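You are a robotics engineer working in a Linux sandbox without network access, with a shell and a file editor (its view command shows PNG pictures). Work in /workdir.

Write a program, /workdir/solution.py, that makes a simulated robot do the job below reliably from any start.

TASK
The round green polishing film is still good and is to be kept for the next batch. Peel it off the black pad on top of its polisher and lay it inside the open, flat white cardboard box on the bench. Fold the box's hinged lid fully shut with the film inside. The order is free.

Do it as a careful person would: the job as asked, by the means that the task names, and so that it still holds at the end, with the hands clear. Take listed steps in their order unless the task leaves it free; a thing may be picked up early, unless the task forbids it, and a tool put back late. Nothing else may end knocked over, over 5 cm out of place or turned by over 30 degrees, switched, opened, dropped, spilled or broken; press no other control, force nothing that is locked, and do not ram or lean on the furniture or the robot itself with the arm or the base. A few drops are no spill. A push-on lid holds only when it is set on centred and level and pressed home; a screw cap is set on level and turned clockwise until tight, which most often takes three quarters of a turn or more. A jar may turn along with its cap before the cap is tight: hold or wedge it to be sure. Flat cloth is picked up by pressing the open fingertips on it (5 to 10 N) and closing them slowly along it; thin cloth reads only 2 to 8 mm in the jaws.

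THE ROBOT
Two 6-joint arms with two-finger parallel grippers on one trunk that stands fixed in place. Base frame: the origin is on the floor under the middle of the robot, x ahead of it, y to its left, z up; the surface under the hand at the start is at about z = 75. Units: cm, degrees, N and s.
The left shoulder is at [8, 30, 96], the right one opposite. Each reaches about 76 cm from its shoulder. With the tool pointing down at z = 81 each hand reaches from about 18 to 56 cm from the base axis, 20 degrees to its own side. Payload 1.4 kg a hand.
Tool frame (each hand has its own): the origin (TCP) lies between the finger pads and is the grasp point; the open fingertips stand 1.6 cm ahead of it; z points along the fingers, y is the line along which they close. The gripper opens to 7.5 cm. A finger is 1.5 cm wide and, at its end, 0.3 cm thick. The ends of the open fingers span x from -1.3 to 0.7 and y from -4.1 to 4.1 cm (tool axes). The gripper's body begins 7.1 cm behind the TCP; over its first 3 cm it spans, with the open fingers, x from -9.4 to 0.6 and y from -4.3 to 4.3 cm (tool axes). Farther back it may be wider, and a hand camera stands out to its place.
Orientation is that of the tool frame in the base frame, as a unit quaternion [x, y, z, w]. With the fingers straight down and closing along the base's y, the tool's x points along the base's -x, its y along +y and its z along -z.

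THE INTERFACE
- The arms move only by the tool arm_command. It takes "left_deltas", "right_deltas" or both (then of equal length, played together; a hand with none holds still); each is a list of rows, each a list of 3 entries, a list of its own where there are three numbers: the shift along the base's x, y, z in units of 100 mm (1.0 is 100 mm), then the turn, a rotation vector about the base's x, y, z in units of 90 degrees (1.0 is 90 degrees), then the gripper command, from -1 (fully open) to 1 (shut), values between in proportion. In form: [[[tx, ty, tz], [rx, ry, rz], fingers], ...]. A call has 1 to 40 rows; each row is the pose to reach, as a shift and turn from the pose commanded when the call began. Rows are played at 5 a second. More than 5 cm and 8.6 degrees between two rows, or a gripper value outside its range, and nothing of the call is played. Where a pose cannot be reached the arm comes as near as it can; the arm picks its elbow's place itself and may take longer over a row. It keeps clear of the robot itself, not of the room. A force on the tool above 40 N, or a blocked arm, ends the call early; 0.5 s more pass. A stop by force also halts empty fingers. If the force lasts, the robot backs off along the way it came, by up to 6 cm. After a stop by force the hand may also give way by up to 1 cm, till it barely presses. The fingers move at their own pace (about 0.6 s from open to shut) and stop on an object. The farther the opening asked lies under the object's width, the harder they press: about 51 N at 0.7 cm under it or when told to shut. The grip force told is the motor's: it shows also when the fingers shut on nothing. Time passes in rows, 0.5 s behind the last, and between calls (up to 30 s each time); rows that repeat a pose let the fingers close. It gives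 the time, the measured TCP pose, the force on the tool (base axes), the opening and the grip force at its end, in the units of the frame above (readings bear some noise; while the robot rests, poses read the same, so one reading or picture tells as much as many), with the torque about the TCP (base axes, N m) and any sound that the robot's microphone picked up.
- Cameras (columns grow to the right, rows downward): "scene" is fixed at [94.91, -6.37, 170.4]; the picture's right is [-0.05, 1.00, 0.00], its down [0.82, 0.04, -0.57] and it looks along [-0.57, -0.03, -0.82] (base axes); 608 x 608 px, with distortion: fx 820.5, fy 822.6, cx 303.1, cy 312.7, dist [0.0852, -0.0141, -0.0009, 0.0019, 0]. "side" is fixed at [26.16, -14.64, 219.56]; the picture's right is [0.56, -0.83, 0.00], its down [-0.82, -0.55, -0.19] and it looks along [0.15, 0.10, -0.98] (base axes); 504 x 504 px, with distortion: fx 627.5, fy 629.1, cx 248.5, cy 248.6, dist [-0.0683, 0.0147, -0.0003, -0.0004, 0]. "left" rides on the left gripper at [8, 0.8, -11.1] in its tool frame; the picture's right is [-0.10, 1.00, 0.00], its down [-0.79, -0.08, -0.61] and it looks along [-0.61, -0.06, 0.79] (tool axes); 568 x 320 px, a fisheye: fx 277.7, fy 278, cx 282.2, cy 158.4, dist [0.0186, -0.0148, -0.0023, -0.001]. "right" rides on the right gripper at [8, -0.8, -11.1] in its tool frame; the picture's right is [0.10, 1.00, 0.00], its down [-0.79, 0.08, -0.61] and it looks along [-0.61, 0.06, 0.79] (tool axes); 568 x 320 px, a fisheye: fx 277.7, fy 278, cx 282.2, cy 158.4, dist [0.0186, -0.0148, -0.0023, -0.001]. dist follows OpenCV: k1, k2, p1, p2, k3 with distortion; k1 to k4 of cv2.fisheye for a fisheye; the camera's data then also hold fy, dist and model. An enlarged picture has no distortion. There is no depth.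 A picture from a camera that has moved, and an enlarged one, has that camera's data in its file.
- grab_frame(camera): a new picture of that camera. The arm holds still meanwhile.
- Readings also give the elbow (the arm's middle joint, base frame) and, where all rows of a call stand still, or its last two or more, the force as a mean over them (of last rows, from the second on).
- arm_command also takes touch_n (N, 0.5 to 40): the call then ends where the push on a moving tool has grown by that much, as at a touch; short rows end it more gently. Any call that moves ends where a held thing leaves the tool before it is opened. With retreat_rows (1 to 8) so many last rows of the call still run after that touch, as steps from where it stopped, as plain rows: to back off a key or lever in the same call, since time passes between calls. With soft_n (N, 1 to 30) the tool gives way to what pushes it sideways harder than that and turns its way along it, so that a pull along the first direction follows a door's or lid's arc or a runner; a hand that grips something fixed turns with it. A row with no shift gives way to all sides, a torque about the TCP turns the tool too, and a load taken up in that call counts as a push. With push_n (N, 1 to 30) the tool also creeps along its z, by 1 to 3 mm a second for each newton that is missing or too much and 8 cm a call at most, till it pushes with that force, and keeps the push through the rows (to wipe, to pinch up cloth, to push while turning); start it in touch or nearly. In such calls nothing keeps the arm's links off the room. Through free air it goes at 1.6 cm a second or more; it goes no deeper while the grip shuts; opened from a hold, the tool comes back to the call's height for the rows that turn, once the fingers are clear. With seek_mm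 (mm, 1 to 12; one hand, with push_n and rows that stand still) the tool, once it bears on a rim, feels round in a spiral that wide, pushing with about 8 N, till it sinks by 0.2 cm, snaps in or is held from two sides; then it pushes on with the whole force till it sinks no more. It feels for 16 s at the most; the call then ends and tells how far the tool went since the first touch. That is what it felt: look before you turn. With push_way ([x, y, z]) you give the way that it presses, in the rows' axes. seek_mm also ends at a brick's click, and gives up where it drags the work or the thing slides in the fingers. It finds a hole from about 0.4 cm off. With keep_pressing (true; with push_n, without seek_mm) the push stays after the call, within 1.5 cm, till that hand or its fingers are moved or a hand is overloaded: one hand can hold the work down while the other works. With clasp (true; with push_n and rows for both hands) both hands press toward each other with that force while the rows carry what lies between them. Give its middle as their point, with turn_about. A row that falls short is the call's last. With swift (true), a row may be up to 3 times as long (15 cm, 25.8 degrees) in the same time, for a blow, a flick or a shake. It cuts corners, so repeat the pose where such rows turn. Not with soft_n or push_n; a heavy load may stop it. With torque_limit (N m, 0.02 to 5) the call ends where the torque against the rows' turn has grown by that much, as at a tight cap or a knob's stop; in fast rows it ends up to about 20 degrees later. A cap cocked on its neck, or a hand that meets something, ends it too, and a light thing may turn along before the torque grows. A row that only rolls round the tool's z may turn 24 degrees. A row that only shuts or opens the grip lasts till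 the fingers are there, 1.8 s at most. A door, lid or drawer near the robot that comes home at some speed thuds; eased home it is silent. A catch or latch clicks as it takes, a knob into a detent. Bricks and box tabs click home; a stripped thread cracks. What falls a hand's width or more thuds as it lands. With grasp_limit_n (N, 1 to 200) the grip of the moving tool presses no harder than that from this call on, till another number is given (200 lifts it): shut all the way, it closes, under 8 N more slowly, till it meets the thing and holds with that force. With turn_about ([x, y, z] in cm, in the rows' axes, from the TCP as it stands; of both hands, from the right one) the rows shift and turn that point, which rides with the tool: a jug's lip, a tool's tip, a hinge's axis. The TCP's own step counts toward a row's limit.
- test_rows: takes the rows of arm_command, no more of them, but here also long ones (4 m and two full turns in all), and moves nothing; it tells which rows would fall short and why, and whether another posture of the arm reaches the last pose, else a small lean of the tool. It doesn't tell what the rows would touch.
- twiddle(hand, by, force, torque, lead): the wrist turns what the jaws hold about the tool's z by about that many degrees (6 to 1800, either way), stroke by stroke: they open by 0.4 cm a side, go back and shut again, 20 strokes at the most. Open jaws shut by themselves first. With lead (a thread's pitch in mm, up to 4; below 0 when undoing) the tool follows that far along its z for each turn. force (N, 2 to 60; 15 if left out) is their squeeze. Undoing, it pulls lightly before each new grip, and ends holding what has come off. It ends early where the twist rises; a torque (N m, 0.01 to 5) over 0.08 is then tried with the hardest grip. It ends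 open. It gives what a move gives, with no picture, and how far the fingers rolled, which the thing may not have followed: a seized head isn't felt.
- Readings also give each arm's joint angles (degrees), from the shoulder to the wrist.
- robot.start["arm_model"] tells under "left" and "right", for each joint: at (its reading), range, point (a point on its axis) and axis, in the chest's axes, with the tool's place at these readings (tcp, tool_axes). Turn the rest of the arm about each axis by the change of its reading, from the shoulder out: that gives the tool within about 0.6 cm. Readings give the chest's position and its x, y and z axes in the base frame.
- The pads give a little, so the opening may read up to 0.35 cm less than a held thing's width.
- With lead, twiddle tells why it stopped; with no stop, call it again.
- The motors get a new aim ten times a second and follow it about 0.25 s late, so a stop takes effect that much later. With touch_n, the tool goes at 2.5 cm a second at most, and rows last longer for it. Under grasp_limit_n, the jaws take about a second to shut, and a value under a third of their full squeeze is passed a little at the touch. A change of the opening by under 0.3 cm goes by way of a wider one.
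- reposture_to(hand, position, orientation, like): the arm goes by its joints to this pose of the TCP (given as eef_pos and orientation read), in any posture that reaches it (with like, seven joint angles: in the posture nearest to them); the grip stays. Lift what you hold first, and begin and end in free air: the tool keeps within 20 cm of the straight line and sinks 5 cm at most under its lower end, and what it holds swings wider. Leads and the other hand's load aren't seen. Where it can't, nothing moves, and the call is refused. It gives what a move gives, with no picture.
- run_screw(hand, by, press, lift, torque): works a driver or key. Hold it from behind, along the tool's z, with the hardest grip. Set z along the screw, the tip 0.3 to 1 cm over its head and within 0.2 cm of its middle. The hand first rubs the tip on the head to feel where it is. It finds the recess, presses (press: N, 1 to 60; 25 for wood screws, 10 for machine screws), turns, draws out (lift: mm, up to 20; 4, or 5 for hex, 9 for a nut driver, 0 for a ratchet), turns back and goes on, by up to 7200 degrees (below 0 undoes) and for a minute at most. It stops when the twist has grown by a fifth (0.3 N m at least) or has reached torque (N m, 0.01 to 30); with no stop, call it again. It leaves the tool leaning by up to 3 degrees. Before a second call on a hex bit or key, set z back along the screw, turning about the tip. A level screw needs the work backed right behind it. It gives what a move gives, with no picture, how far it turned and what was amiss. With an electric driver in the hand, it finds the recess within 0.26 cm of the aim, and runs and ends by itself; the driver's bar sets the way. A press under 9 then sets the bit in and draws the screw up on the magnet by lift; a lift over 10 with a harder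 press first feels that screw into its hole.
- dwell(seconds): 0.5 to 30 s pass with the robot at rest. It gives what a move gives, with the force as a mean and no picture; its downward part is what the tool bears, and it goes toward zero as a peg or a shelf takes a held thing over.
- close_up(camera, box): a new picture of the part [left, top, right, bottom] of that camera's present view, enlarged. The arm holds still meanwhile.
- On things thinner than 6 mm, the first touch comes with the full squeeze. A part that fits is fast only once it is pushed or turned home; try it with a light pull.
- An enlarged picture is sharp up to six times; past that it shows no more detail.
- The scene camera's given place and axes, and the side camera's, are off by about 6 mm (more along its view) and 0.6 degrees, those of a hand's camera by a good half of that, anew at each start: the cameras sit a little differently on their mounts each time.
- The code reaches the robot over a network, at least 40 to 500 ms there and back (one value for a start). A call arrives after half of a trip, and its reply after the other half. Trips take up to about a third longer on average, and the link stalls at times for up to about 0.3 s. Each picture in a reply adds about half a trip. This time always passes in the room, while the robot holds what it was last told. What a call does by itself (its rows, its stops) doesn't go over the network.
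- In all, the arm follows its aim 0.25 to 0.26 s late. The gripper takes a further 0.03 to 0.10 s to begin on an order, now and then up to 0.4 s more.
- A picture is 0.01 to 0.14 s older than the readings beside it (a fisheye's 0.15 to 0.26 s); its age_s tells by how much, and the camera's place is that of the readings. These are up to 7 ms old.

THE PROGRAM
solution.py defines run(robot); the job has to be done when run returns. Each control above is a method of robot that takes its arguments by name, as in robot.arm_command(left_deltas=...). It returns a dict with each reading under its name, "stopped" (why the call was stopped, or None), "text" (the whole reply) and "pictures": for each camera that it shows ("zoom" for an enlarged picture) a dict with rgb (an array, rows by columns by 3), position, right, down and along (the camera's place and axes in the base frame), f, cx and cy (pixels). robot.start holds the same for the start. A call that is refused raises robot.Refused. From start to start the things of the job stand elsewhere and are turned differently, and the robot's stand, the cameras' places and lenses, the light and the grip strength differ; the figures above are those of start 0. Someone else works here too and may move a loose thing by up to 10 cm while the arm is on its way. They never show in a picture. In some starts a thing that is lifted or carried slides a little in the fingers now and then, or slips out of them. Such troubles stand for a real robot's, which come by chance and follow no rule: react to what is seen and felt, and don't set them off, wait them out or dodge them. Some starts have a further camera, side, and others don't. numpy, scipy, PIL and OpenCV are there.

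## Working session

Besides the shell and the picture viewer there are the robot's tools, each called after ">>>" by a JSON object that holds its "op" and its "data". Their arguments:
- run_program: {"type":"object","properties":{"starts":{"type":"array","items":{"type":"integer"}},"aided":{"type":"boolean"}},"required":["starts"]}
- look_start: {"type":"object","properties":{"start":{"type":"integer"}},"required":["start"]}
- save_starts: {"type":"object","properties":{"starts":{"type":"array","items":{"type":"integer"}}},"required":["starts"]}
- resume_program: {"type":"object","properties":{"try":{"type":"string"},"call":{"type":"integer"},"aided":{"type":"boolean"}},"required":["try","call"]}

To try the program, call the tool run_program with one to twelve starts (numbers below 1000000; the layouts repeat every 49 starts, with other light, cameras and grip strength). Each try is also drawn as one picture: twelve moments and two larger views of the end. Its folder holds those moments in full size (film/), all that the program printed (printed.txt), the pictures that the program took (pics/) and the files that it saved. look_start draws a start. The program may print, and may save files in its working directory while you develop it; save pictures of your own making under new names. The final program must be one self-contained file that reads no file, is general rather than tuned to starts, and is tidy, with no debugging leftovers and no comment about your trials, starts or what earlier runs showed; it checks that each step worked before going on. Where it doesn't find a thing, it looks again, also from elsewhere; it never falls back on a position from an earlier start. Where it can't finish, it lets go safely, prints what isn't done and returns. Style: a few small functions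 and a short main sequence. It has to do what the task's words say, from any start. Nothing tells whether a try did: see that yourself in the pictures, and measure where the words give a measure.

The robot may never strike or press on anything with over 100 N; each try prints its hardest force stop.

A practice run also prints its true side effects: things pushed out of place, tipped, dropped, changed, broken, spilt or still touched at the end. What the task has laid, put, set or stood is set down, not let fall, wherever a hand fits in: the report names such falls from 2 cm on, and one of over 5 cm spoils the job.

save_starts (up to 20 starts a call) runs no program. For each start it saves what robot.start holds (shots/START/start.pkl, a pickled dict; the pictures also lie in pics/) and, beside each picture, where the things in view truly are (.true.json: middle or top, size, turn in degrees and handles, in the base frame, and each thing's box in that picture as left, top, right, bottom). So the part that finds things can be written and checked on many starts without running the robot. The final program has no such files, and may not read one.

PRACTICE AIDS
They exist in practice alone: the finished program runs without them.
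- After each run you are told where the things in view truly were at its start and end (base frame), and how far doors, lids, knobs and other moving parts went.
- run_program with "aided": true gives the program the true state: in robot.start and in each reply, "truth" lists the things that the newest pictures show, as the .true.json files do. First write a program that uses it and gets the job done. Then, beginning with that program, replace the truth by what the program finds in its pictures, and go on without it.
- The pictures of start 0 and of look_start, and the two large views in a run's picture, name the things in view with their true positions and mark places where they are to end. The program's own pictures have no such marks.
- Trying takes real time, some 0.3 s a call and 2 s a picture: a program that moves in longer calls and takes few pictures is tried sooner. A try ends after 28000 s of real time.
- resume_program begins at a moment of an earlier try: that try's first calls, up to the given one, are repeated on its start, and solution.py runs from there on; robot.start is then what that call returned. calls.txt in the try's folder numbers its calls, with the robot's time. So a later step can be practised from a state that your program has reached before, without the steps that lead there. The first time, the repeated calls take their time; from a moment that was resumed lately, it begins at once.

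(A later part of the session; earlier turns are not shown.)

```bash
cd /workdir; sed -n 100,220p runs/071_start5071/log.txt | cut -c1-220; cat runs/071_start5071/printed.txt | cut -c1-400; ls runs/071_start5071/pics | tail -40; for f in runs/071_*/log.txt; do grep -A1 '!!' $f | cut -c1-100; done
```

```text
#71 peel_film:730+ l t 156.9 cmd [ 67.45  24.69 101.2 ] lag [-0.18  0.24  0.93] dR [ 0.2 -1.  -0.3] w 2.19 F [ 2.6 -0.3  4.8] cl 1.8 el 54
#72 peel_film:731+ l t 158.8 cmd [ 69.75  23.28 102.19] lag [-0.17  0.09  0.66] dR [ 0.2 -0.6 -0.1] w 2.19 F [-8.7 -1.1 -0.9] cl 1.8 el 42
#73 peel_film:731+ l t 159.9 cmd [ 69.93  23.2  101.53] lag [-0.05  0.14  0.84] dR [ 0.2 -1.2 -0. ] w 2.19 F [-3.6 -0.2 -0.2] cl 1.3 el 42
#74 peel_film:731+ l t 160.8 cmd [ 69.8   23.14 101.35] lag [0.04 0.18 0.93] dR [ 0.1 -1.4  0.1] w 2.19 F [-2.9 -0.2  1.3] cl 1.2 el 42
#75 peel_film:733 l t 162.7 cmd [ 69.8   23.14 101.35] lag [0.03 0.14 0.92] dR [ 0.1 -1.4  0.1] w 0.16 F [-3.7  0.5  0.3] cl 2.0 el 42
#76 peel_film:735 l t 165.2 cmd [ 69.8   23.14 105.35] lag [-0.06  0.05  0.48] dR [ 0.1 -0.7  0.1] w 0.16 F [-7.5 -1.6 -2.5] cl 2.1 el 32
#77 peel_film:736 l t 168.3 cmd [ 62.6   28.28 112.79] lag [ 0.5  -0.11 -0.63] dR [0.1 0.3 0.1] w 0.16 F [6.3 2.3 2.8] cl 4.1 el 34
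   #77 peel_film -> [ 75.09  19.81 101.39] [ 0.05 -1.73  6.11] 
#79 look_out:525 l t 179.3 cmd [ 41.49  23.95 113.  ] lag [ 0.06 -0.04 -0.04] dR [-0.6  0.4  0.4] w 0.14 F [3.  0.  2.4] cl 3.8 el 46
#80 look_down:531 l t 183.8 cmd [ 47.9  13.6 104. ] lag [-0.08  0.16  0.04] dR [-0.2 -0.7  0.4] w 0.14 F [-3.5  2.2 -2.1] cl 7.5 el 82
   #83 fit_box -> <[53.75 -1.21 74.85] yaw 13.7 tilt [ 0.  -1.1]> clear 0.71 [0.71 0.74 0.83 0.55] 
   #83 lid_vote -> -0.56 
   #83 lid_vote -> -0.89 
   #83 lid_vote -> -0.58 
   #83 lid_vote -> -0.00 
   offsets [-0.1 -0.7 -0.8  0.6  0.5  2.4]
   #83 on_bench -> <[53.73 -1.27 74.91] yaw -76.4 tilt [0. 0.]> 
   #83 find_box -> <[53.73 -1.27 74.91] yaw -76.4 tilt [0. 0.]> 
   choose pen 0.90 reach 3.9 clear 3.3 heading -16 tilt 30 q [-41.  44.  43. 153. -12.  68.]
#84 lay_film:774 l t 191.2 cmd [52.56 -0.98 93.7 ] lag [0.17 0.05 0.45] dR [-0.7 -0.4 -0.1] w 0.14 F [-5.8  6.5 -2.8] cl 6.1 el 43
#85 lay_film:776+ l t 194.5 cmd [52.56 -0.98 87.7 ] lag [-0.04 -0.01  0.93] dR [-0.7 -0.6 -0.2] w 0.14 F [0.4 1.  1.7] cl 8.2 el 45
#86 lay_film:776+ l t 195.6 cmd [52.6  -0.96 86.78] lag [-0.18  0.17  0.42] dR [-0.1 -0.1 -0.1] w 0.14 F [-4.4  4.1 -0.1] cl 7.7 el 54
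#87 lay_film:776+ l t 196.7 cmd [52.74 -1.15 87.28] lag [0.13 0.1  0.52] dR [-0.4 -0.5  0.1] w 0.14 F [-4.3  4.3 -0.5] cl 7.9 el 53
#88 lay_film:776+ l t 197.6 cmd [52.43 -1.08 87.18] lag [0.17 0.16 0.21] dR [-0.3 -0.4  0.2] w 0.14 F [ 6.7 -7.1  1.1] cl 8.1 el 54
   #90 fit_box -> <[53.27 -1.81 75.15] yaw -76.5 tilt [-0.9 -1. ]> clear 0.57 [0.15 0.58 0.79 0.78] 
   offsets [ 0.6 -0.5 -0.3  0.2  2.2  3.3]
   #90 on_bench -> <[53.36 -1.8  75.  ] yaw -77.3 tilt [0. 0.]> 
#91 lay_film:776+ l t 199.9 cmd [51.24 -1.2  85.8 ] lag [ 0.05  0.04 -0.67] dR [ 0.1  0.9 -0.3] w 0.14 F [ 5.  -4.2 -0.9] cl 7.5 el 56
#92 lay_film:776+ l t 201.0 cmd [51.19 -1.24 86.47] lag [ 0.13  0.18 -0.58] dR [ 0.3  0.5 -0.2] w 0.14 F [ 3.1 -2.2 -0.7] cl 8.0 el 61
#93 lay_film:776+ l t 201.9 cmd [51.11 -1.37 86.38] lag [ 0.19  0.28 -0.49] dR [0.4 0.1 0.1] w 0.14 F [ 4.5 -4.  -0.6] cl 8.3 el 61
   #95 fit_box -> <[53.31 -1.86 75.04] yaw -77.3 tilt [0.3 0. ]> clear 0.61 [0.22 0.7  0.79 0.73] 
   offsets [ 0.5 -0.6 -0.4  0.2  2.   3.2]
   #95 on_bench -> <[53.33 -1.88 75.03] yaw -77.2 tilt [0. 0.]> 
#96 lay_film:776+ l t 205.3 cmd [49.92 -0.88 81.78] lag [ 0.21 -0.02  0.76] dR [-0.4 -0.8  0.1] w 0.14 F [ 1.1 -1.8  1.8] cl 6.9 el 61
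#97 lay_film:776+ l t 206.4 cmd [49.71 -0.85 81.02] lag [0.13 0.03 0.62] dR [-0.  -0.6  0.2] w 0.14 F [-4.1  5.6  1.9] cl 6.4 el 68
#98 lay_film:776+ l t 207.3 cmd [49.79 -0.9  81.15] lag [ 0.1  -0.08  0.5 ] dR [-0.1 -0.5  0.1] w 0.14 F [-1.9  1.6  0. ] cl 6.5 el 69
#99 lay_film:776+ l t 208.2 cmd [49.83 -0.79 81.27] lag [ 0.09 -0.14  0.4 ] dR [-0.2 -0.3  0.1] w 0.14 F [ 0.9 -0.2 -0.1] cl 6.7 el 69
   #101 fit_box -> <[53.36 -1.85 74.92] yaw -77.1 tilt [-0.2 -0. ]> clear 0.57 [0.34 0.73 0.79 0.45] 
   offsets [ 0.6 -0.5 -0.3  0.2  2.1  3.3]
   #101 on_bench -> <[53.34 -1.83 74.94] yaw -77.1 tilt [0. 0.]> 
#102 lay_film:776+ l t 211.1 cmd [48.82 -0.49 78.48] lag [ 0.25 -0.2   0.81] dR [-0.5 -0.6 -0.3] w 0.14 F [ 1.1 -0.4  2. ] cl 3.8 el 70
#103 lay_film:776+ l t 212.2 cmd [48.56 -0.29 77.66] lag [ 0.33 -0.2   0.83] dR [-0.6 -0.7 -0.1] w 0.14 F [-0.2 -0.1  2.2] cl 3.0 el 74
   #105 fit_box -> <[53.3  -1.91 74.9 ] yaw -77.3 tilt [-0.2 -0. ]> clear 0.54 [0.44 0.68 0.79 0.24] 
   offsets [ 0.6 -0.4 -0.2  0.2  2.1  3.3]
   #105 on_bench -> <[53.28 -1.89 74.92] yaw -77.3 tilt [0. 0.]> 
#106 lay_film:785+ l t 214.2 cmd [48.76 -0.54 78.46] lag [ 0.12 -0.05  0.17] dR [-0.3 -0.4  0.2] w 0.14 F [ 3.6 -4.4 -0.7] cl 3.4 el 74
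#107 lay_film:785+ l t 215.1 cmd [48.63 -0.49 78.29] lag [ 0.15 -0.01  0.22] dR [-0.2 -0.4  0.2] w 0.14 F [-3.   3.6  0.4] cl 3.7 el 74
#108 let_go:762 l t 216.9 cmd [48.63 -0.49 78.29] lag [0.06 0.   0.19] dR [-0.2 -0.3  0.2] w 2.25 F [-3.2  2.7  0.3] cl 3.1 el 74
#109 let_go:763 l t 219.4 cmd [46.99  0.02 81.33] lag [ 0.14 -0.09 -0.56] dR [ 0.   0.2 -0.3] w 2.25 F [ 3.7 -2.4 -1.4] cl 3.5 el 74
#110 let_go:764 l t 221.9 cmd [52.12 -1.58 87.72] lag [-0.11 -0.1   0.57] dR [-0.4 -0.5  0.2] w 2.25 F [-5.1  4.  -0.1] cl 6.9 el 54
#111 let_go:765 l t 223.8 cmd [52.12 -1.58 87.72] lag [-0.09 -0.12  0.53] dR [-0.4 -0.5  0.2] w 0.0 F [-6.   4.1 -0.9] cl 8.7 el 54
   #111 lay_film -> <[53.28 -1.89 74.92] yaw -77.3 tilt [0. 0.]> 
   #113 fit_box -> <[53.46 -1.55 74.96] yaw -77.3 tilt [-0.  -0.2]> clear 0.74 [0.57 0.76 0.82 0.82] 
   #113 find_disc -> 38.45 [53.96 -1.55 75.36] 
   fit_film -> <[53.89 -1.63 75.69] yaw -77.1 tilt [2.8 0.4]> clear 0.59 [0.56 0.59 0.62 0.58]
   #113 find_film -> <[53.89 -1.63 75.69] yaw -77.1 tilt [2.8 0.4]> 
   #113 sight_filled_box -> <[53.46 -1.55 74.96] yaw -77.3 tilt [-0.  -0.2]> [0.17 0.41 0.  ] 
   offsets [ 0.6 -0.4 -0.2  0.1  2.2  3.3]
   #113 on_bench -> <[53.47 -1.55 74.97] yaw -77.3 tilt [0. 0.]> 
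   #113 centre_film -> <[53.47 -1.55 74.97] yaw -77.3 tilt [0. 0.]> 
#114 shut_lid:891 l t 227.0 cmd [52.12 -1.58 93.73] lag [-0.26 -0.03 -1.05] dR [0.7 0.6 0.1] w 0.0 F [-2.7  3.3 -2.1] cl 9.2 el 43
#115 look_down:531 l t 232.4 cmd [ 47.68  13.03 104.  ] lag [-0.06 -0.   -0.37] dR [0.6 0.6 0.3] w 0.0 F [ 6.  -5.3  3.3] cl 6.5 el 45
#116 rest:512 l t 251.8 cmd [ 23.93  31.57 105.  ] lag [0.32 0.04 0.2 ] dR [ 0.3 -0.3 -0.4] w 0.0 F [ 3.2 -1.5  4.2] cl 5.6 el 82
#118 look_out:525 r t 258.8 cmd [ 35.49  -9.35 113.  ] lag [-0.03 -0.15  0.02] dR [ 0.4  0.3 -0.4] w 0.0 F [-2.2 -2.  -0.6] cl 22.5 el 98
#120 look_out:525 r t 261.6 cmd [ 40.77 -20.68 113.  ] lag [ 0.04  0.12 -0.15] dR [-0.2  0.2  0.2] w 0.0 F [-1.4  2.3 -2.2] cl 28.6 el 105
   #121 fit_fingers -> <[ 0.27  0.11 -0.33] yaw -0.3 tilt [-0.3 -0.2]> clear 0.79 [0.83 0.83 0.81 0.78] 
#122 look_down:531 r t 266.4 cmd [ 48.42 -15.   104.  ] lag [ 0.01 -0.21  0.14] dR [-0.3 -0.7 -0.1] w 0.0 F [-3.3 -1.7 -2.2] cl 26.5 el 81
   #124 fit_box -> <[54.47 -0.71 75.99] yaw -78.9 tilt [-1.1 -0.7]> clear 0.69 [0.5  0.72 0.69 0.84] 
   #124 find_disc -> 41.24 [54.97 -0.21 76.39] 
   fit_film -> <[54.97 -0.48 76.45] yaw -78.9 tilt [ 1.4 -2.2]> clear 0.66 [0.64 0.61 0.66 0.72]
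   #124 find_film -> <[54.97 -0.48 76.45] yaw -78.9 tilt [ 1.4 -2.2]> 
   #124 sight_filled_box -> <[54.47 -0.71 75.99] yaw -78.9 tilt [-1.1 -0.7]> [-0.14  0.54  0.  ] 
   offsets [-0.  -0.5  0.5  0.3  0.1 -0.1]
   #124 on_bench -> <[53.86 -1.11 75.01] yaw -78.9 tilt [0. 0.]> 
   #124 follow_box -> <[53.86 -1.11 75.01] yaw -78.9 tilt [0. 0.]> 
   choose pen 1.98 reach 4.5 clear 3.7 heading 41 tilt 25 q [ -3.  51.  49. 164. -17.  49.]
#125 fold_lid:863 r t 279.5 cmd [ 54.45 -24.17  95.62] lag [-0.13 -0.03  0.21] dR [-0.6 -0.3  0.3] w 0.0 F [-7.3  1.4 -1.8] cl 21.2 el 48
#126 fold_lid:864 r t 283.1 cmd [ 57.31 -21.67  83.46] lag [-0.26 -0.03  0.38] dR [0.2 0.4 0.3] w 0.0 F [-5.9 -0.3  0.3] cl 9.0 el 50
#129 fold_lid:865 r t 302.2 cmd [52.27  3.94 78.18] lag [0.22 0.01 0.94] dR [ 0.5 -0.5  0.4] w 0.0 F [-3.6 -2.6  1.6] cl 3.7 el 50
#130 fold_lid:866+ r t 303.6 cmd [52.27  3.94 77.63] lag [0.12 0.   0.81] dR [ 0.4 -0.3  0.3] w 0.0 F [-5.6 -3.3  2.4] cl 3.2 el 53
   !! None ['heard: thud']
#131 fold_lid:866+ r t 304.9 cmd [52.27  3.94 76.94] lag [0.25 0.1  1.11] dR [ 0.6 -0.6  0.3] w 0.0 F [-0.9 -0.9  2. ] cl 2.5 el 53
#132 fold_lid:866+ r t 305.9 cmd [52.27  3.94 76.55] lag [0.28 0.13 1.43] dR [ 0.7 -0.8  0.3] w 0.0 F [-2.6 -1.8  4.2] cl 2.1 el 54
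#133 fold_lid:867 r t 310.2 cmd [52.27  3.94 85.18] lag [-0.3  -0.3  -1.33] dR [-0.5  1.2  0.3] w 0.0 F [-2.7 -2.5 -2.3] cl 2.6 el 47
   #133 fold_lid -> None 
#134 look_down:531 r t 318.6 cmd [ 48.38 -14.86 104.  ] lag [ 0.02  0.13 -0.32] dR [0.2 0.5 0.2] w 0.0 F [7.1 3.6 2. ] cl 9.0 el 48
   #136 fit_shut_lid -> <[53.95 -0.98 76.34] yaw -78.7 tilt [-0.2  0.1]> clear 0.77 [0.72 0.72 0.78 0.86] 
   #136 lid_is_shut -> True 
END 
Done: the film lies in the box and the lid is shut.
105_left.json
105_left.png
106_left.json
106_left.png
107_zoom.json
107_zoom.png
114_left.json
114_left.png
115_zoom.json
115_zoom.png
120_left.json
120_left.png
121_zoom.json
121_zoom.png
126_left.json
126_left.png
127_zoom.json
127_zoom.png
130_left.json
130_left.png
131_zoom.json
131_zoom.png
139_left.json
139_left.png
141_zoom.json
141_zoom.png
146_right.json
146_right.png
148_right.json
148_right.png
150_right.json
150_right.png
153_right.json
153_right.png
154_zoom.json
154_zoom.png
168_right.json
168_right.png
169_zoom.json
169_zoom.png
   !! None ['heard: thud']
#99 fold_lid:865 l t 226.3 cmd [ 42.98 -19.61  78.01] lag [-0.04  0.1   0.7 ] dR [-0.3 -0.1 -0.4] w 
   !! None ['heard: thud']
#114 fold_lid:866+ r t 270.3 cmd [41.87  3.83 77.41] lag [0.18 0.01 0.66] dR [ 0.2 -0.2  0.2] w 0.0 
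   !! None ['heard: thud']
#99 fold_lid:866+ r t 233.0 cmd [42.26 15.2  77.11] lag [0.16 0.08 0.97] dR [ 0.4 -0.4  0.2] w 0.0 F
   !! None ['heard: thud']
#109 fold_lid:865 l t 237.7 cmd [ 40.86 -13.3   78.03] lag [ 0.3  -0.1   1.18] dR [-1.  -0.4  0.1] w
   !! None ['heard: thud']
#111 fold_lid:866+ l t 234.1 cmd [59.68 -7.36 76.59] lag [ 0.23 -0.12  0.92] dR [-0.5 -0.6 -0.3] w 0
   !! None ['heard: thud']
#92 fold_lid:866+ r t 220.3 cmd [ 45.72 -27.15  77.14] lag [0.18 0.03 0.94] dR [ 0.3 -0.7 -0.2] w 0.
   !! None ['heard: thud']
#131 fold_lid:866+ r t 304.9 cmd [52.27  3.94 76.94] lag [0.25 0.1  1.11] dR [ 0.6 -0.6  0.3] w 0.0 
   !! None ['heard: thud']
#156 fold_lid:866+ l t 357.3 cmd [63.22 12.43 76.92] lag [ 0.13 -0.11  1.21] dR [-0.1 -0.7  0.2] w 0
```

View /workdir/runs/071_start5071/film.png

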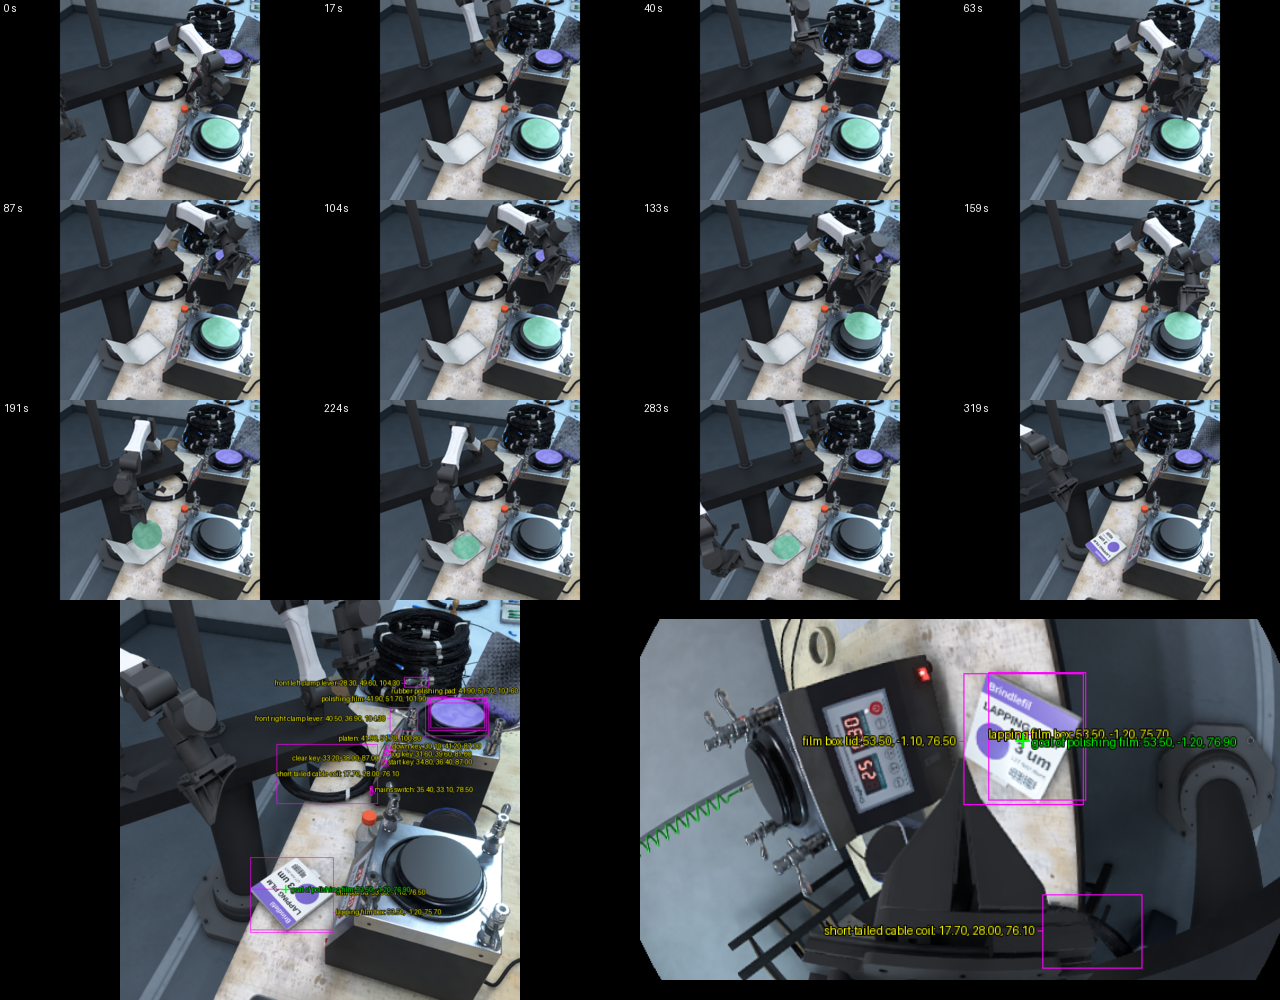

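```bash
cd /workdir; python3 -c "
from PIL import Image
ims=[Image.open('runs/071_start5071/pics/%s.png'%n).convert('RGB') for n in ('131_zoom','141_zoom','154_zoom','169_zoom')]
print([i.size for i in ims])
W=640
out=Image.new('RGB',(2*W,2*W))
for k,i in enumerate(ims):
    s=W/max(i.size); out.paste(i.resize((int(i.size[0]*s),int(i.size[1]*s))),((k%2)*W,(k//2)*W))
out.save('dev/v.png')"
```

```text
[(568, 568), (568, 568), (568, 568), (568, 568)]
```

View /workdir/dev/v.png

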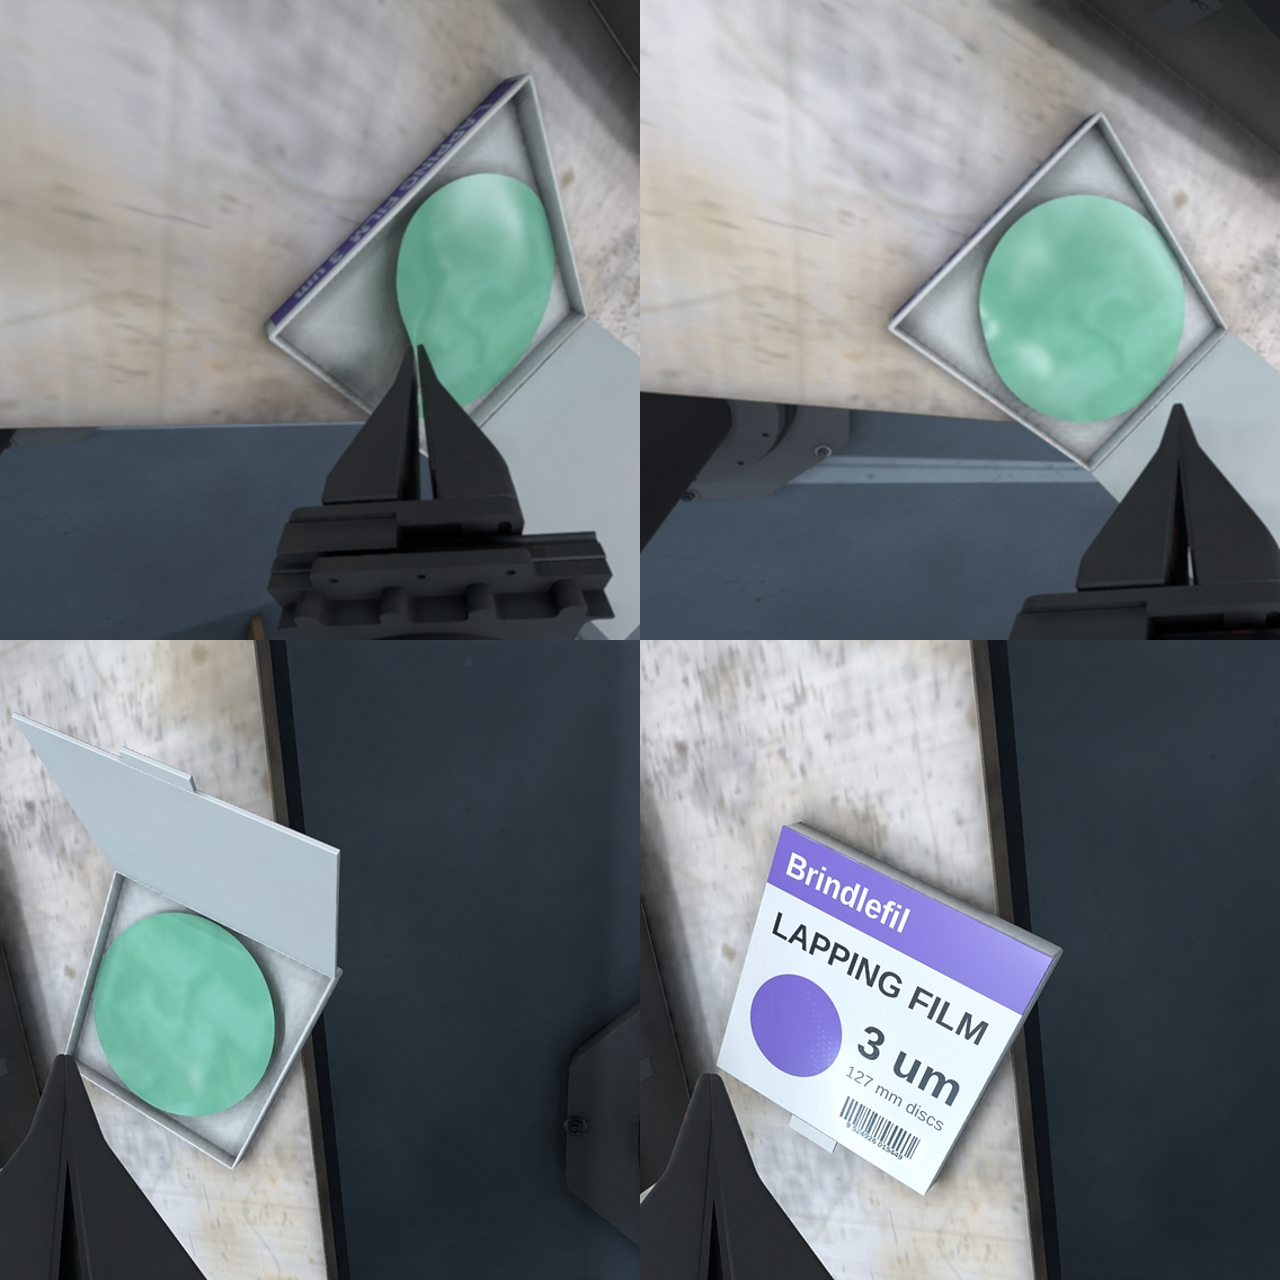

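```bash
cd /workdir/dev/p; cat t_roll2.py; cat x_many3.py z_set.py; for s in 5093 5063; do echo == $s; grep -E 'sight_film|choose|cling score|calibrate' /workdir/runs/071_start$s/log.txt | cut -c1-140 | head -30; done
```

```text
import sys,pickle,time
d=sys.argv[1]
for f in ('a_head','b_see','c_plan','d_arm','e_steps'): exec(open(d+'/'+f+'.py').read())
L=pickle.load(open('../layouts.pkl','rb'))
class A: pass
seen=set(); rows=[]
for k,l in (L.items() if isinstance(L,dict) else enumerate(L)):
    key=(*np.round(l['film'][:2]),round(l['yaw']/5))
    if key in seen: continue
    seen.add(key)
    pad=level(l['film'],l['yaw']); a=A(); a.side=1 if pad.p[1]>0 else -1; a.offsets=np.zeros(6)
    t=time.time(); goal=choose_gap(a,pad); t=time.time()-t; film=pad; s=''
    for n in range(6):
        if np.linalg.norm((goal-film.p)[:2])<1.5: break
        c,r=cheapest(a,stroke_options(pad,film,goal),obstacles(pad))
        if r is None: s+=' NONE'; break
        e=r[2].R.as_euler('ZYZ',degrees=True); mv=r[3].p-r[2].p
        s+=' | sk%3.0f t%.0f r%3.0f len%.1f re%.1f cl%.1f'%((e[0]-bearing(pad.p-goal)+180)%360-180,180-e[1],e[2],np.linalg.norm(mv),min(spare_reach(joints(a.side,p)) for p in r),clearance(np.vstack([p.out(hand_points(0)) for p in r]),obstacles(pad)))
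        film=film.shifted(.83*mv)
    print('%2d %5.1f %5.1f %3.0f gap %3.0f %.1fs'%(k,*pad.p[:2],l['yaw'],bearing(pad.into(goal))%360,t),s)
SHOTS=[]
COUNT=56
SETS=[(70,28,1.4,0)]
def film_now(arm):
    arm.robot.grab_frame(camera='scene'); f=TRUTH['polishing film']; return np.array(f['centre']),f['top_z']
def stroke(arm,pad,c,start,shift,tilt,roll,lead,opening,tag):
    R=tool(pad.yaw,tilt,roll); touch=tip_at(start-R.apply([.7,0,0]),R); arm.opening=opening
    arm.move(touch.shifted(2.5*UP),touch.shifted(1.5*UP)); arm.move(touch.shifted(.1*UP),step=.3); arm.press(lead)
    a=arm.pose.p; lag=a[2]-arm.aim.p[2]
    arm.move(arm.aim.shifted(shift*(1+(.7 if tag=='out' else .1)/np.linalg.norm(shift))),step=.25); b=arm.pose.p
    arm.move(touch.shifted(shift+2.5*UP),step=.5)
    c2,top=film_now(arm)
    log('EXP',tag,tilt,roll,lead,opening,'lag %.2f r %.1f tip %.1f moved %.1f'%(lag,np.linalg.norm((start-pad.p+HOME[0]-c)[:2]),np.linalg.norm((b-a)[:2]),np.linalg.norm((c2-c)[:2])),c2,top,'CLING'*int(c2[2]>102.3))
    if c2[2]>102.3:
        arm.picture()
        arm.grip(4); arm.grip(0); c2,top=film_now(arm); log('REM open',c2,top,'FREE' if c2[2]<102.3 else 'still')
        if c2[2]>102.3: raise GiveUp('stuck')
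    return c2
HOME=[]
def peel_film(arm,pad):
    home,_=film_now(arm); HOME.append(home); out=-way(pad.yaw); R=tool(pad.yaw,SETS[0][0],SETS[0][1])
    arm.swing(tip_at(pad.p+10*out+9*UP,R)); arm.move(tip_at(pad.p+5*out+4*UP,R)); c=home
    for i in range(COUNT):
        off=(c-home)*[1,1,0]; s=SETS[i//2%len(SETS)]
        if np.linalg.norm(off)>5.5: raise GiveUp('off')
        if off@out<1.3:
            ahead=(1,2,3)[i//2%3]; start=pad.p+off+ahead*out; shift=3*out-off
            shift*=min(1,(6.2-(start-pad.p)@out)/np.linalg.norm(shift))
            c=stroke(arm,pad,c,start,shift,*s,'out')
        else:
            shift=-off*min(1.0,3.3/np.linalg.norm(off))
            c=stroke(arm,pad,c,pad.p+min(5.8,off@out+(1.5,2.2,3)[i//2%3])*out,shift,*s,'in')
    raise GiveUp('end of experiment')
COUNT=90
SETS=[(70,0,1.4,0)]
== 5093
   #20 sight_film -> <[ 76.91  31.73 102.6 ] yaw -0.0 tilt [-0.4 -1.6]> 
   #21 calibrate -> <[ 76.81  32.3  102.07] yaw 43.8 tilt [0. 0.]> 
   #24 sight_film -> <[ 76.85  31.92 102.04] yaw 0.5 tilt [-0.  -0.1]> 
   choose pen 1.97 reach 2.4 clear 2.4 heading 34 tilt 82 q [-18.  45.  36. 112. -51.  16.]
   cling score 0.000 
   #39 sight_film -> <[ 76.32  31.86 102.12] yaw 0.2 tilt [ 0.1 -0.1]> 
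   choose pen 2.01 reach 2.8 clear 2.5 heading 34 tilt 82 q [-19.  46.  37. 112. -52.  16.]
   cling score 0.000 
   #54 sight_film -> <[ 75.78  31.36 102.11] yaw -1.2 tilt [-0.1 -0.2]> 
   choose pen 1.55 reach 2.4 clear 2.3 heading 34 tilt 82 q [-18.  45.  36. 112. -51.  16.]
   cling score 0.000 
   #69 sight_film -> <[ 74.94  30.73 102.1 ] yaw -0.3 tilt [-0.  -0.2]> 
   choose pen 1.61 reach 3.1 clear 2.5 heading 34 tilt 82 q [-19.  47.  39. 111. -52.  16.]
   cling score 0.000 
   #83 sight_film -> <[ 74.49  30.38 102.09] yaw -1.1 tilt [-0.2 -0.3]> 
   choose pen 1.67 reach 3.3 clear 2.7 heading 34 tilt 82 q [-20.  47.  40. 111. -53.  15.]
   cling score 0.000 
   #99 sight_film -> <[ 74.17  30.12 102.09] yaw -0.2 tilt [-0.3 -0.2]> 
   choose pen 0.50 reach 1.8 clear 1.7 heading 40 tilt 78 q [-26.  43.  31. 129. -63.  66.]
   #103 sight_film -> <[ 74.23  30.23 101.83] yaw 0.2 tilt [0.2 0.2]> 
   choose pen 1.75 reach 7.9 clear 1.7 heading -40 tilt 40 q [-11.  53.  67. 130.  18. -67.]
   choose pen 1.64 reach 3.6 clear 2.5 heading 6 tilt 35 q [-61.  54.  59. 160. -32.  28.]
== 5063
   #28 sight_film -> <[ 76.96  25.25 102.16] yaw 0.4 tilt [-1.   1.8]> 
   #29 calibrate -> <[ 76.82  25.44 101.94] yaw 43.8 tilt [0. 0.]> 
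   #32 sight_film -> <[ 76.82  25.16 102.  ] yaw 0.1 tilt [-0.1  0.1]> 
   choose pen 2.32 reach 2.8 clear 3.2 heading -36 tilt 82 q [ 17.  45.  36. 112.  53. -15.]
   cling score 0.000 
   #46 sight_film -> <[ 76.33  25.45 102.03] yaw 0.2 tilt [-0.2  0. ]> 
   choose pen 2.23 reach 3.8 clear 2.8 heading -46 tilt 82 q [ 17.  49.  42. 115.  62.  41.]
   cling score 0.000 
   #62 sight_film -> <[ 75.54  25.99 102.04] yaw -0.7 tilt [-0.2  0. ]> 
   choose pen 2.07 reach 2.9 clear 3.2 heading -36 tilt 82 q [ 18.  46.  37. 112.  53. -15.]
   cling score 0.000 
   #77 sight_film -> <[ 75.09  26.53 102.02] yaw 0.3 tilt [-0.2  0. ]> 
   choose pen 1.57 reach 2.7 clear 3.1 heading -36 tilt 82 q [ 17.  45.  36. 112.  52. -15.]
   cling score 0.000 
   #91 sight_film -> <[ 74.34  27.53 102.01] yaw 0.3 tilt [-0.4  0.3]> 
   choose pen 1.50 reach 3.9 clear 3.1 heading -46 tilt 82 q [ 17.  50.  42. 115.  63.  42.]
   cling score 0.000 
   #107 sight_film -> <[ 73.64  27.96 101.97] yaw 0.9 tilt [-0.8  0.5]> 
   choose pen 2.00 reach 6.1 clear 1.8 heading -23 tilt 66 q [ 18.  65.  57. 128.  37. -70.]
   #111 sight_film -> <[ 73.78  27.62 101.57] yaw 0.3 tilt [0.  0.8]> 
   choose pen 0.00 reach 6.1 clear 2.4 heading -39 tilt 40 q [-31.  67.  88. 119.   5.  96.]
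   choose pen 2.28 reach 4.3 clear 2.8 heading -8 tilt 35 q [-67.  46.  45. 161. -29.  36.]
```

```bash
cd /workdir/dev/p; time python3 t_roll2.py . 
```

```text
 0  71.8  -6.9   0 gap 180 1.8s  | sk  0 t72 r 26 len4.2 re4.8 cl2.2
 1  66.8   8.1   0 gap 180 1.9s  | sk  0 t66 r 26 len4.7 re4.5 cl2.4
 5  71.8   3.1   0 gap 180 1.6s  | sk 10 t72 r-26 len3.0 re2.9 cl2.7 | sk 10 t72 r-26 len2.2 re3.0 cl2.7
 7  61.8   3.1   0 gap 180 2.5s  | sk  0 t66 r 26 len4.7 re5.5 cl2.4
 9  66.8 -11.9   0 gap 180 2.1s  | sk  0 t66 r 26 len4.7 re7.0 cl2.4
10  62.8  31.7  45 gap 180 1.8s  | sk  0 t66 r 26 len4.7 re2.6 cl2.4
15  71.8  -1.9   0 gap 180 1.8s  | sk  0 t72 r 26 len4.2 re2.7 cl2.2
16  76.9  24.6  45 gap  90 1.4s  | sk 10 t82 r-26 len3.0 re2.6 cl2.5 | sk  0 t77 r 26 len1.8 re2.2 cl2.4
17  66.8  -6.9   0 gap 180 1.2s  | sk  0 t66 r 26 len4.7 re5.7 cl2.4
19  74.1 -27.4 -45 gap 270 1.5s  | sk  0 t77 r-26 len4.2 re2.9 cl2.0
21  66.8  -1.9   0 gap 180 1.5s  | sk  0 t66 r 26 len4.7 re3.7 cl2.4
22  60.0 -48.6 -45 gap 180 1.8s  | sk  0 t66 r 26 len4.7 re9.4 cl2.4
23  66.8   3.1   0 gap 180 1.5s  | sk  0 t72 r 26 len4.2 re5.0 cl2.2
24  76.9  17.6  45 gap  90 1.8s  | sk 20 t72 r-26 len1.7 re2.9 cl2.5 | sk 20 t72 r-26 len1.5 re3.1 cl2.5 | sk 20 t72 r-26 len1.6 re3.1 cl2.5
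32  71.8  13.1   0 gap 180 1.3s  | sk  0 t72 r 26 len4.2 re5.3 cl2.2
44  71.8 -16.9   0 gap 180 1.1s  | sk  0 t66 r 26 len4.7 re4.6 cl2.4
46  76.9  31.7  45 gap  90 1.5s  | sk 20 t82 r-26 len1.7 re3.9 cl2.2 | sk 20 t77 r-26 len1.5 re1.9 cl2.4 | sk 20 t77 r-26 len1.6 re1.9 cl2.4
48  61.8  -6.9   0 gap 180 1.4s  | sk  0 t66 r 26 len4.7 re8.4 cl2.4
real	0m42.572s
user	0m42.272s
sys	0m0.233s
```

```bash
cd /workdir; grep -h 'cling score' runs/*/log.txt | awk '{print $3}' | sort -n | uniq -c | tail -40
```

```text
     22 0.000
      1 0.004
      1 0.010
      1 0.013
      1 0.014
      1 0.015
      1 0.016
      3 0.017
      1 0.018
      1 0.019
      1 0.020
      3 0.022
      1 0.023
      1 0.026
      1 0.029
      1 0.030
      1 0.031
      1 0.034
      1 0.035
      1 0.037
      1 0.039
      1 0.042
      1 0.046
      1 0.047
      1 0.053
```

```bash
cd /workdir; for d in runs/*; do s=${d##*start}; l=$((s%49)); if [ -f $d/log.txt ] && { [ $l = 16 ] || [ $l = 46 ]; }; then echo "$d L$l: $(grep -c 'slide_film:.*' $d/log.txt) $(awk '/slide_film ->/{exit} /choose pen/{printf "t%s ", $11} /sight_film ->/{gsub(/[<\[]/," "); printf "(%s %s) ", $4,$5}' $d/log.txt)"; fi; done
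```

```text
runs/013_start16 L16: 0 
runs/016_start16 L16: 10 (76.83 25.17) t72 (76.97 25.06) (74.85 26.57) (73.35 27.23) 
runs/020_start46 L46: 20 (76.99 31.9) t82 (76.64 29.66) (74.73 30.78) (73.08 31.84) 
runs/021_start46 L46: 16 (77.04 31.93) t77 (76.62 29.56) (74.61 30.46) (72.85 31.48) 
runs/025_start16 L16: 18 (76.8 25.28) t77 (77.07 25.07) (74.96 26.48) (73.3 27.47) 
runs/038_start114 L16: 18 (76.69 25.13) t77 (76.64 24.74) (74.56 25.98) (72.97 26.94) 
runs/039_start114 L16: 0 t40 
runs/040_start114 L16: 17 (76.67 25.31) t77 (76.62 24.73) (74.55 26.) (72.98 26.94) 
runs/040_start144 L46: 16 (76.88 31.77) t82 (76.9 31.4) (75.02 32.95) (73.37 33.99) 
runs/040_start163 L16: 18 (76.75 25.33) t77 (76.63 25.16) (74.53 26.43) (72.97 27.42) 
runs/046_start193 L46: 22 (77.12 31.66) (76.61 31.23) (76.94 31.66) (76.66 31.22) t82 (74.62 32.48) t82 (73.76 33.68) 
runs/047_start212 L16: 22 (76.78 25.34) (76.4 24.45) (76.89 27.79) (77.7 28.26) (77.89 29.55) (77.8 29.47) t82 (75.99 29.37) t82 (74.16 28.91) 
runs/048_start2025 L16: 22 (76.68 25.32) (76.65 24.84) t77 (74.5 26.07) t77 (73.56 27.25) 
runs/048_start2055 L46: 22 (76.91 31.83) (76.88 31.44) t82 (75.65 32.42) t82 (73.97 34.45) 
runs/061_start2025 L16: 0 (76.67 25.31) 
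runs/062_start2025 L16: 23 (76.67 25.4) (76.64 24.8) t77 (74.48 26.02) t77 (73.34 27.62) 
runs/071_start5063 L16: 55 (76.96 25.25) (76.82 25.16) t82 (76.33 25.45) t82 (75.54 25.99) t82 (75.09 26.53) t82 (74.34 27.53) t82 (73.64 27.96) 
runs/071_start5093 L46: 55 (76.91 31.73) (76.85 31.92) t82 (76.32 31.86) t82 (75.78 31.36) t82 (74.94 30.73) t82 (74.49 30.38) t82 (74.17 30.12) 
```

```bash
cd /workdir/dev/p; cat t_snag3.py; python3 t_snag3.py 2>&1 | tail -30; grep -B3 -E 'cling score 0.0(4|5)' /workdir/runs/071_*/log.txt | cut -c1-170
```

```text
import glob,pickle,sys,json
from PIL import Image
for f in 'a_head b_see c_plan d_arm e_steps'.split(): exec(open('/workdir/dev/p/%s.py'%f).read())
def unfl(x): return Frame(x[0],Rot.from_quat(x[1]))
def score(view,rd):
    out=[]
    for half,a,b,t,op in ((3,10,50,10,1),(3,10,50,10,3),(4,0,60,10,1),(4,0,60,10,3),(4,0,60,10,4),(3,0,61,10,3),(3,0,61,10,1)):
        band = grid(rd.carry(level(TIP)), half, 0.1)[a:b]
        g=view.sample(view.green,band)>np.nanmedian(view.green)+t
        out.append(round(float(ndimage.binary_opening(g,np.ones((op,op))).mean()),3))
    return out
for f in sorted(glob.glob('/workdir/runs/055_*/hand_*.pkl'),key=lambda f:f.split('hand_')[1][:5]):
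    pic,rd,mt=pickle.load(open(f,'rb')); rd,mt=unfl(rd),unfl(mt)
    view=View(pic,rd.carry(mt).carry(rd.inverse()))
    print(f.split('start')[1],score(view,rd))
    if '2013/hand_snag3' in f: keep=pic,rd,mt
pic,rd,mt=keep
pic=dict(pic); pic['rgb']=np.array(Image.open('/workdir/runs/057_start2013/pics/061_right.png').convert('RGB'))
print('057',score(View(pic,rd.carry(mt).carry(rd.inverse())),rd))
2021/hand_free3_33.pkl [0.073, 0.064, 0.037, 0.032, 0.024, 0.063, 0.069]
2050/hand_free3_34.pkl [0.099, 0.084, 0.053, 0.044, 0.025, 0.077, 0.088]
2013/hand_free3_35.pkl [0.054, 0.049, 0.027, 0.025, 0.014, 0.049, 0.054]
2044/hand_free3_34.pkl [0.053, 0.047, 0.027, 0.023, 0.012, 0.051, 0.055]
2010/hand_free3_250.pkl [0.112, 0.096, 0.067, 0.06, 0.04, 0.073, 0.084]
2010/hand_free3_61.pkl [0.116, 0.102, 0.071, 0.064, 0.038, 0.098, 0.107]
2010/hand_free3_35.pkl [0.118, 0.111, 0.064, 0.059, 0.041, 0.097, 0.103]
2038/hand_free3_36.pkl [0.061, 0.055, 0.031, 0.028, 0.023, 0.055, 0.061]
2021/hand_free5_35.pkl [0.073, 0.065, 0.037, 0.033, 0.027, 0.063, 0.067]
2050/hand_free5_36.pkl [0.098, 0.089, 0.051, 0.045, 0.031, 0.074, 0.084]
2013/hand_free5_37.pkl [0.047, 0.041, 0.023, 0.02, 0.011, 0.047, 0.05]
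2044/hand_free5_36.pkl [0.052, 0.048, 0.026, 0.024, 0.017, 0.052, 0.054]
2010/hand_free5_37.pkl [0.11, 0.099, 0.064, 0.057, 0.045, 0.092, 0.101]
2038/hand_free5_38.pkl [0.071, 0.066, 0.036, 0.033, 0.025, 0.064, 0.068]
2013/hand_snag3_47.pkl [0.245, 0.241, 0.158, 0.155, 0.148, 0.177, 0.182]
2010/hand_snag3_48.pkl [0.487, 0.482, 0.332, 0.328, 0.322, 0.492, 0.496]
2010/hand_snag3_236.pkl [0.65, 0.649, 0.468, 0.467, 0.466, 0.455, 0.456]
2010/hand_snag3_635.pkl [0.631, 0.629, 0.424, 0.42, 0.413, 0.509, 0.511]
2038/hand_snag3_219.pkl [0.411, 0.407, 0.274, 0.272, 0.271, 0.447, 0.45]
2013/hand_snag5_49.pkl [0.197, 0.18, 0.117, 0.109, 0.1, 0.136, 0.148]
2010/hand_snag5_238.pkl [0.57, 0.564, 0.379, 0.373, 0.368, 0.532, 0.534]
2010/hand_snag5_50.pkl [0.452, 0.449, 0.294, 0.29, 0.276, 0.463, 0.466]
2010/hand_snag5_637.pkl [0.79, 0.789, 0.592, 0.591, 0.591, 0.654, 0.655]
2038/hand_snag5_221.pkl [0.377, 0.373, 0.24, 0.235, 0.234, 0.383, 0.397]
057 [0.206, 0.2, 0.132, 0.129, 0.128, 0.19, 0.194]
/workdir/runs/071_start5052/log.txt-#45 slide_film:701+ l t 102.2 cmd [ 62.94   2.49 102.41] lag [0.81 0.14 1.25] dR [-1.5 -2.3  0.4] w 0.01 F [ 7.  -2.3  1.8] cl 3.0 el 
/workdir/runs/071_start5052/log.txt-#46 slide_film:701+ l t 103.2 cmd [ 63.04   2.36 102.41] lag [0.69 0.24 1.22] dR [-1.4 -2.3  0.5] w 0.01 F [-1.1  2.6 -0.1] cl 3.0 el 
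/workdir/runs/071_start5052/log.txt-#47 slide_film:702 l t 106.2 cmd [ 63.85   2.5  107.35] lag [-0.11  0.17  0.49] dR [-0.4 -0.6  0.3] w 0.01 F [-8.6  5.2 -3. ] cl 3.3 e
/workdir/runs/071_start5052/log.txt:   cling score 0.053 
```

```bash
cd /workdir; sed -n 1,400p runs/071_start5052/calls.txt | sed -n 55,70p | cut -c1-120; ls runs/071_start5052/pics | grep png | tr '\n' ' '
```

```text
55 121.2 s grab_frame
56 121.7 s close_up
57 124.8 s arm_command
58 126.0 s arm_command
59 127.0 s arm_command
60 129.0 s arm_command
61 130.2 s arm_command
62 132.2 s arm_command
63 134.9 s arm_command
64 137.9 s arm_command
65 143.2 s arm_command
66 147.7 s arm_command
67 148.1 s grab_frame
68 149.1 s grab_frame
69 149.6 s close_up
70 155.1 s arm_command
000_left.png 000_right.png 000_scene.png 000_side.png 009_side.png 010_left.png 013_left.png 015_left.png 018_left.png 019_left.png 020_zoom.png 025_left.png 026_zoom.png 027_left.png 029_left.png 031_zoom.png 043_left.png 048_left.png 049_zoom.png 063_left.png 067_left.png 069_zoom.png 072_left.png 074_zoom.png 088_left.png 089_left.png 090_zoom.png 095_left.png 096_zoom.png 099_left.png 100_zoom.png 104_left.png 105_zoom.png 110_left.png 111_zoom.png 121_left.png 122_zoom.png 127_right.png 129_right.png 131_right.png 134_right.png 135_zoom.png 148_right.png 149_zoom.png 
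```

```bash
cd /workdir; python3 -c "
from PIL import Image
ims=[Image.open('runs/071_start5052/pics/%s.png'%n).convert('RGB') for n in ('043_left','063_left')]
out=Image.new('RGB',(568*2,320))
for k,i in enumerate(ims): out.paste(i,(k*568,0))
out.save('dev/v.png')"; grep 'cling score' runs/071_start5052/log.txt
```

```text
   cling score 0.039 
   cling score 0.053 
```

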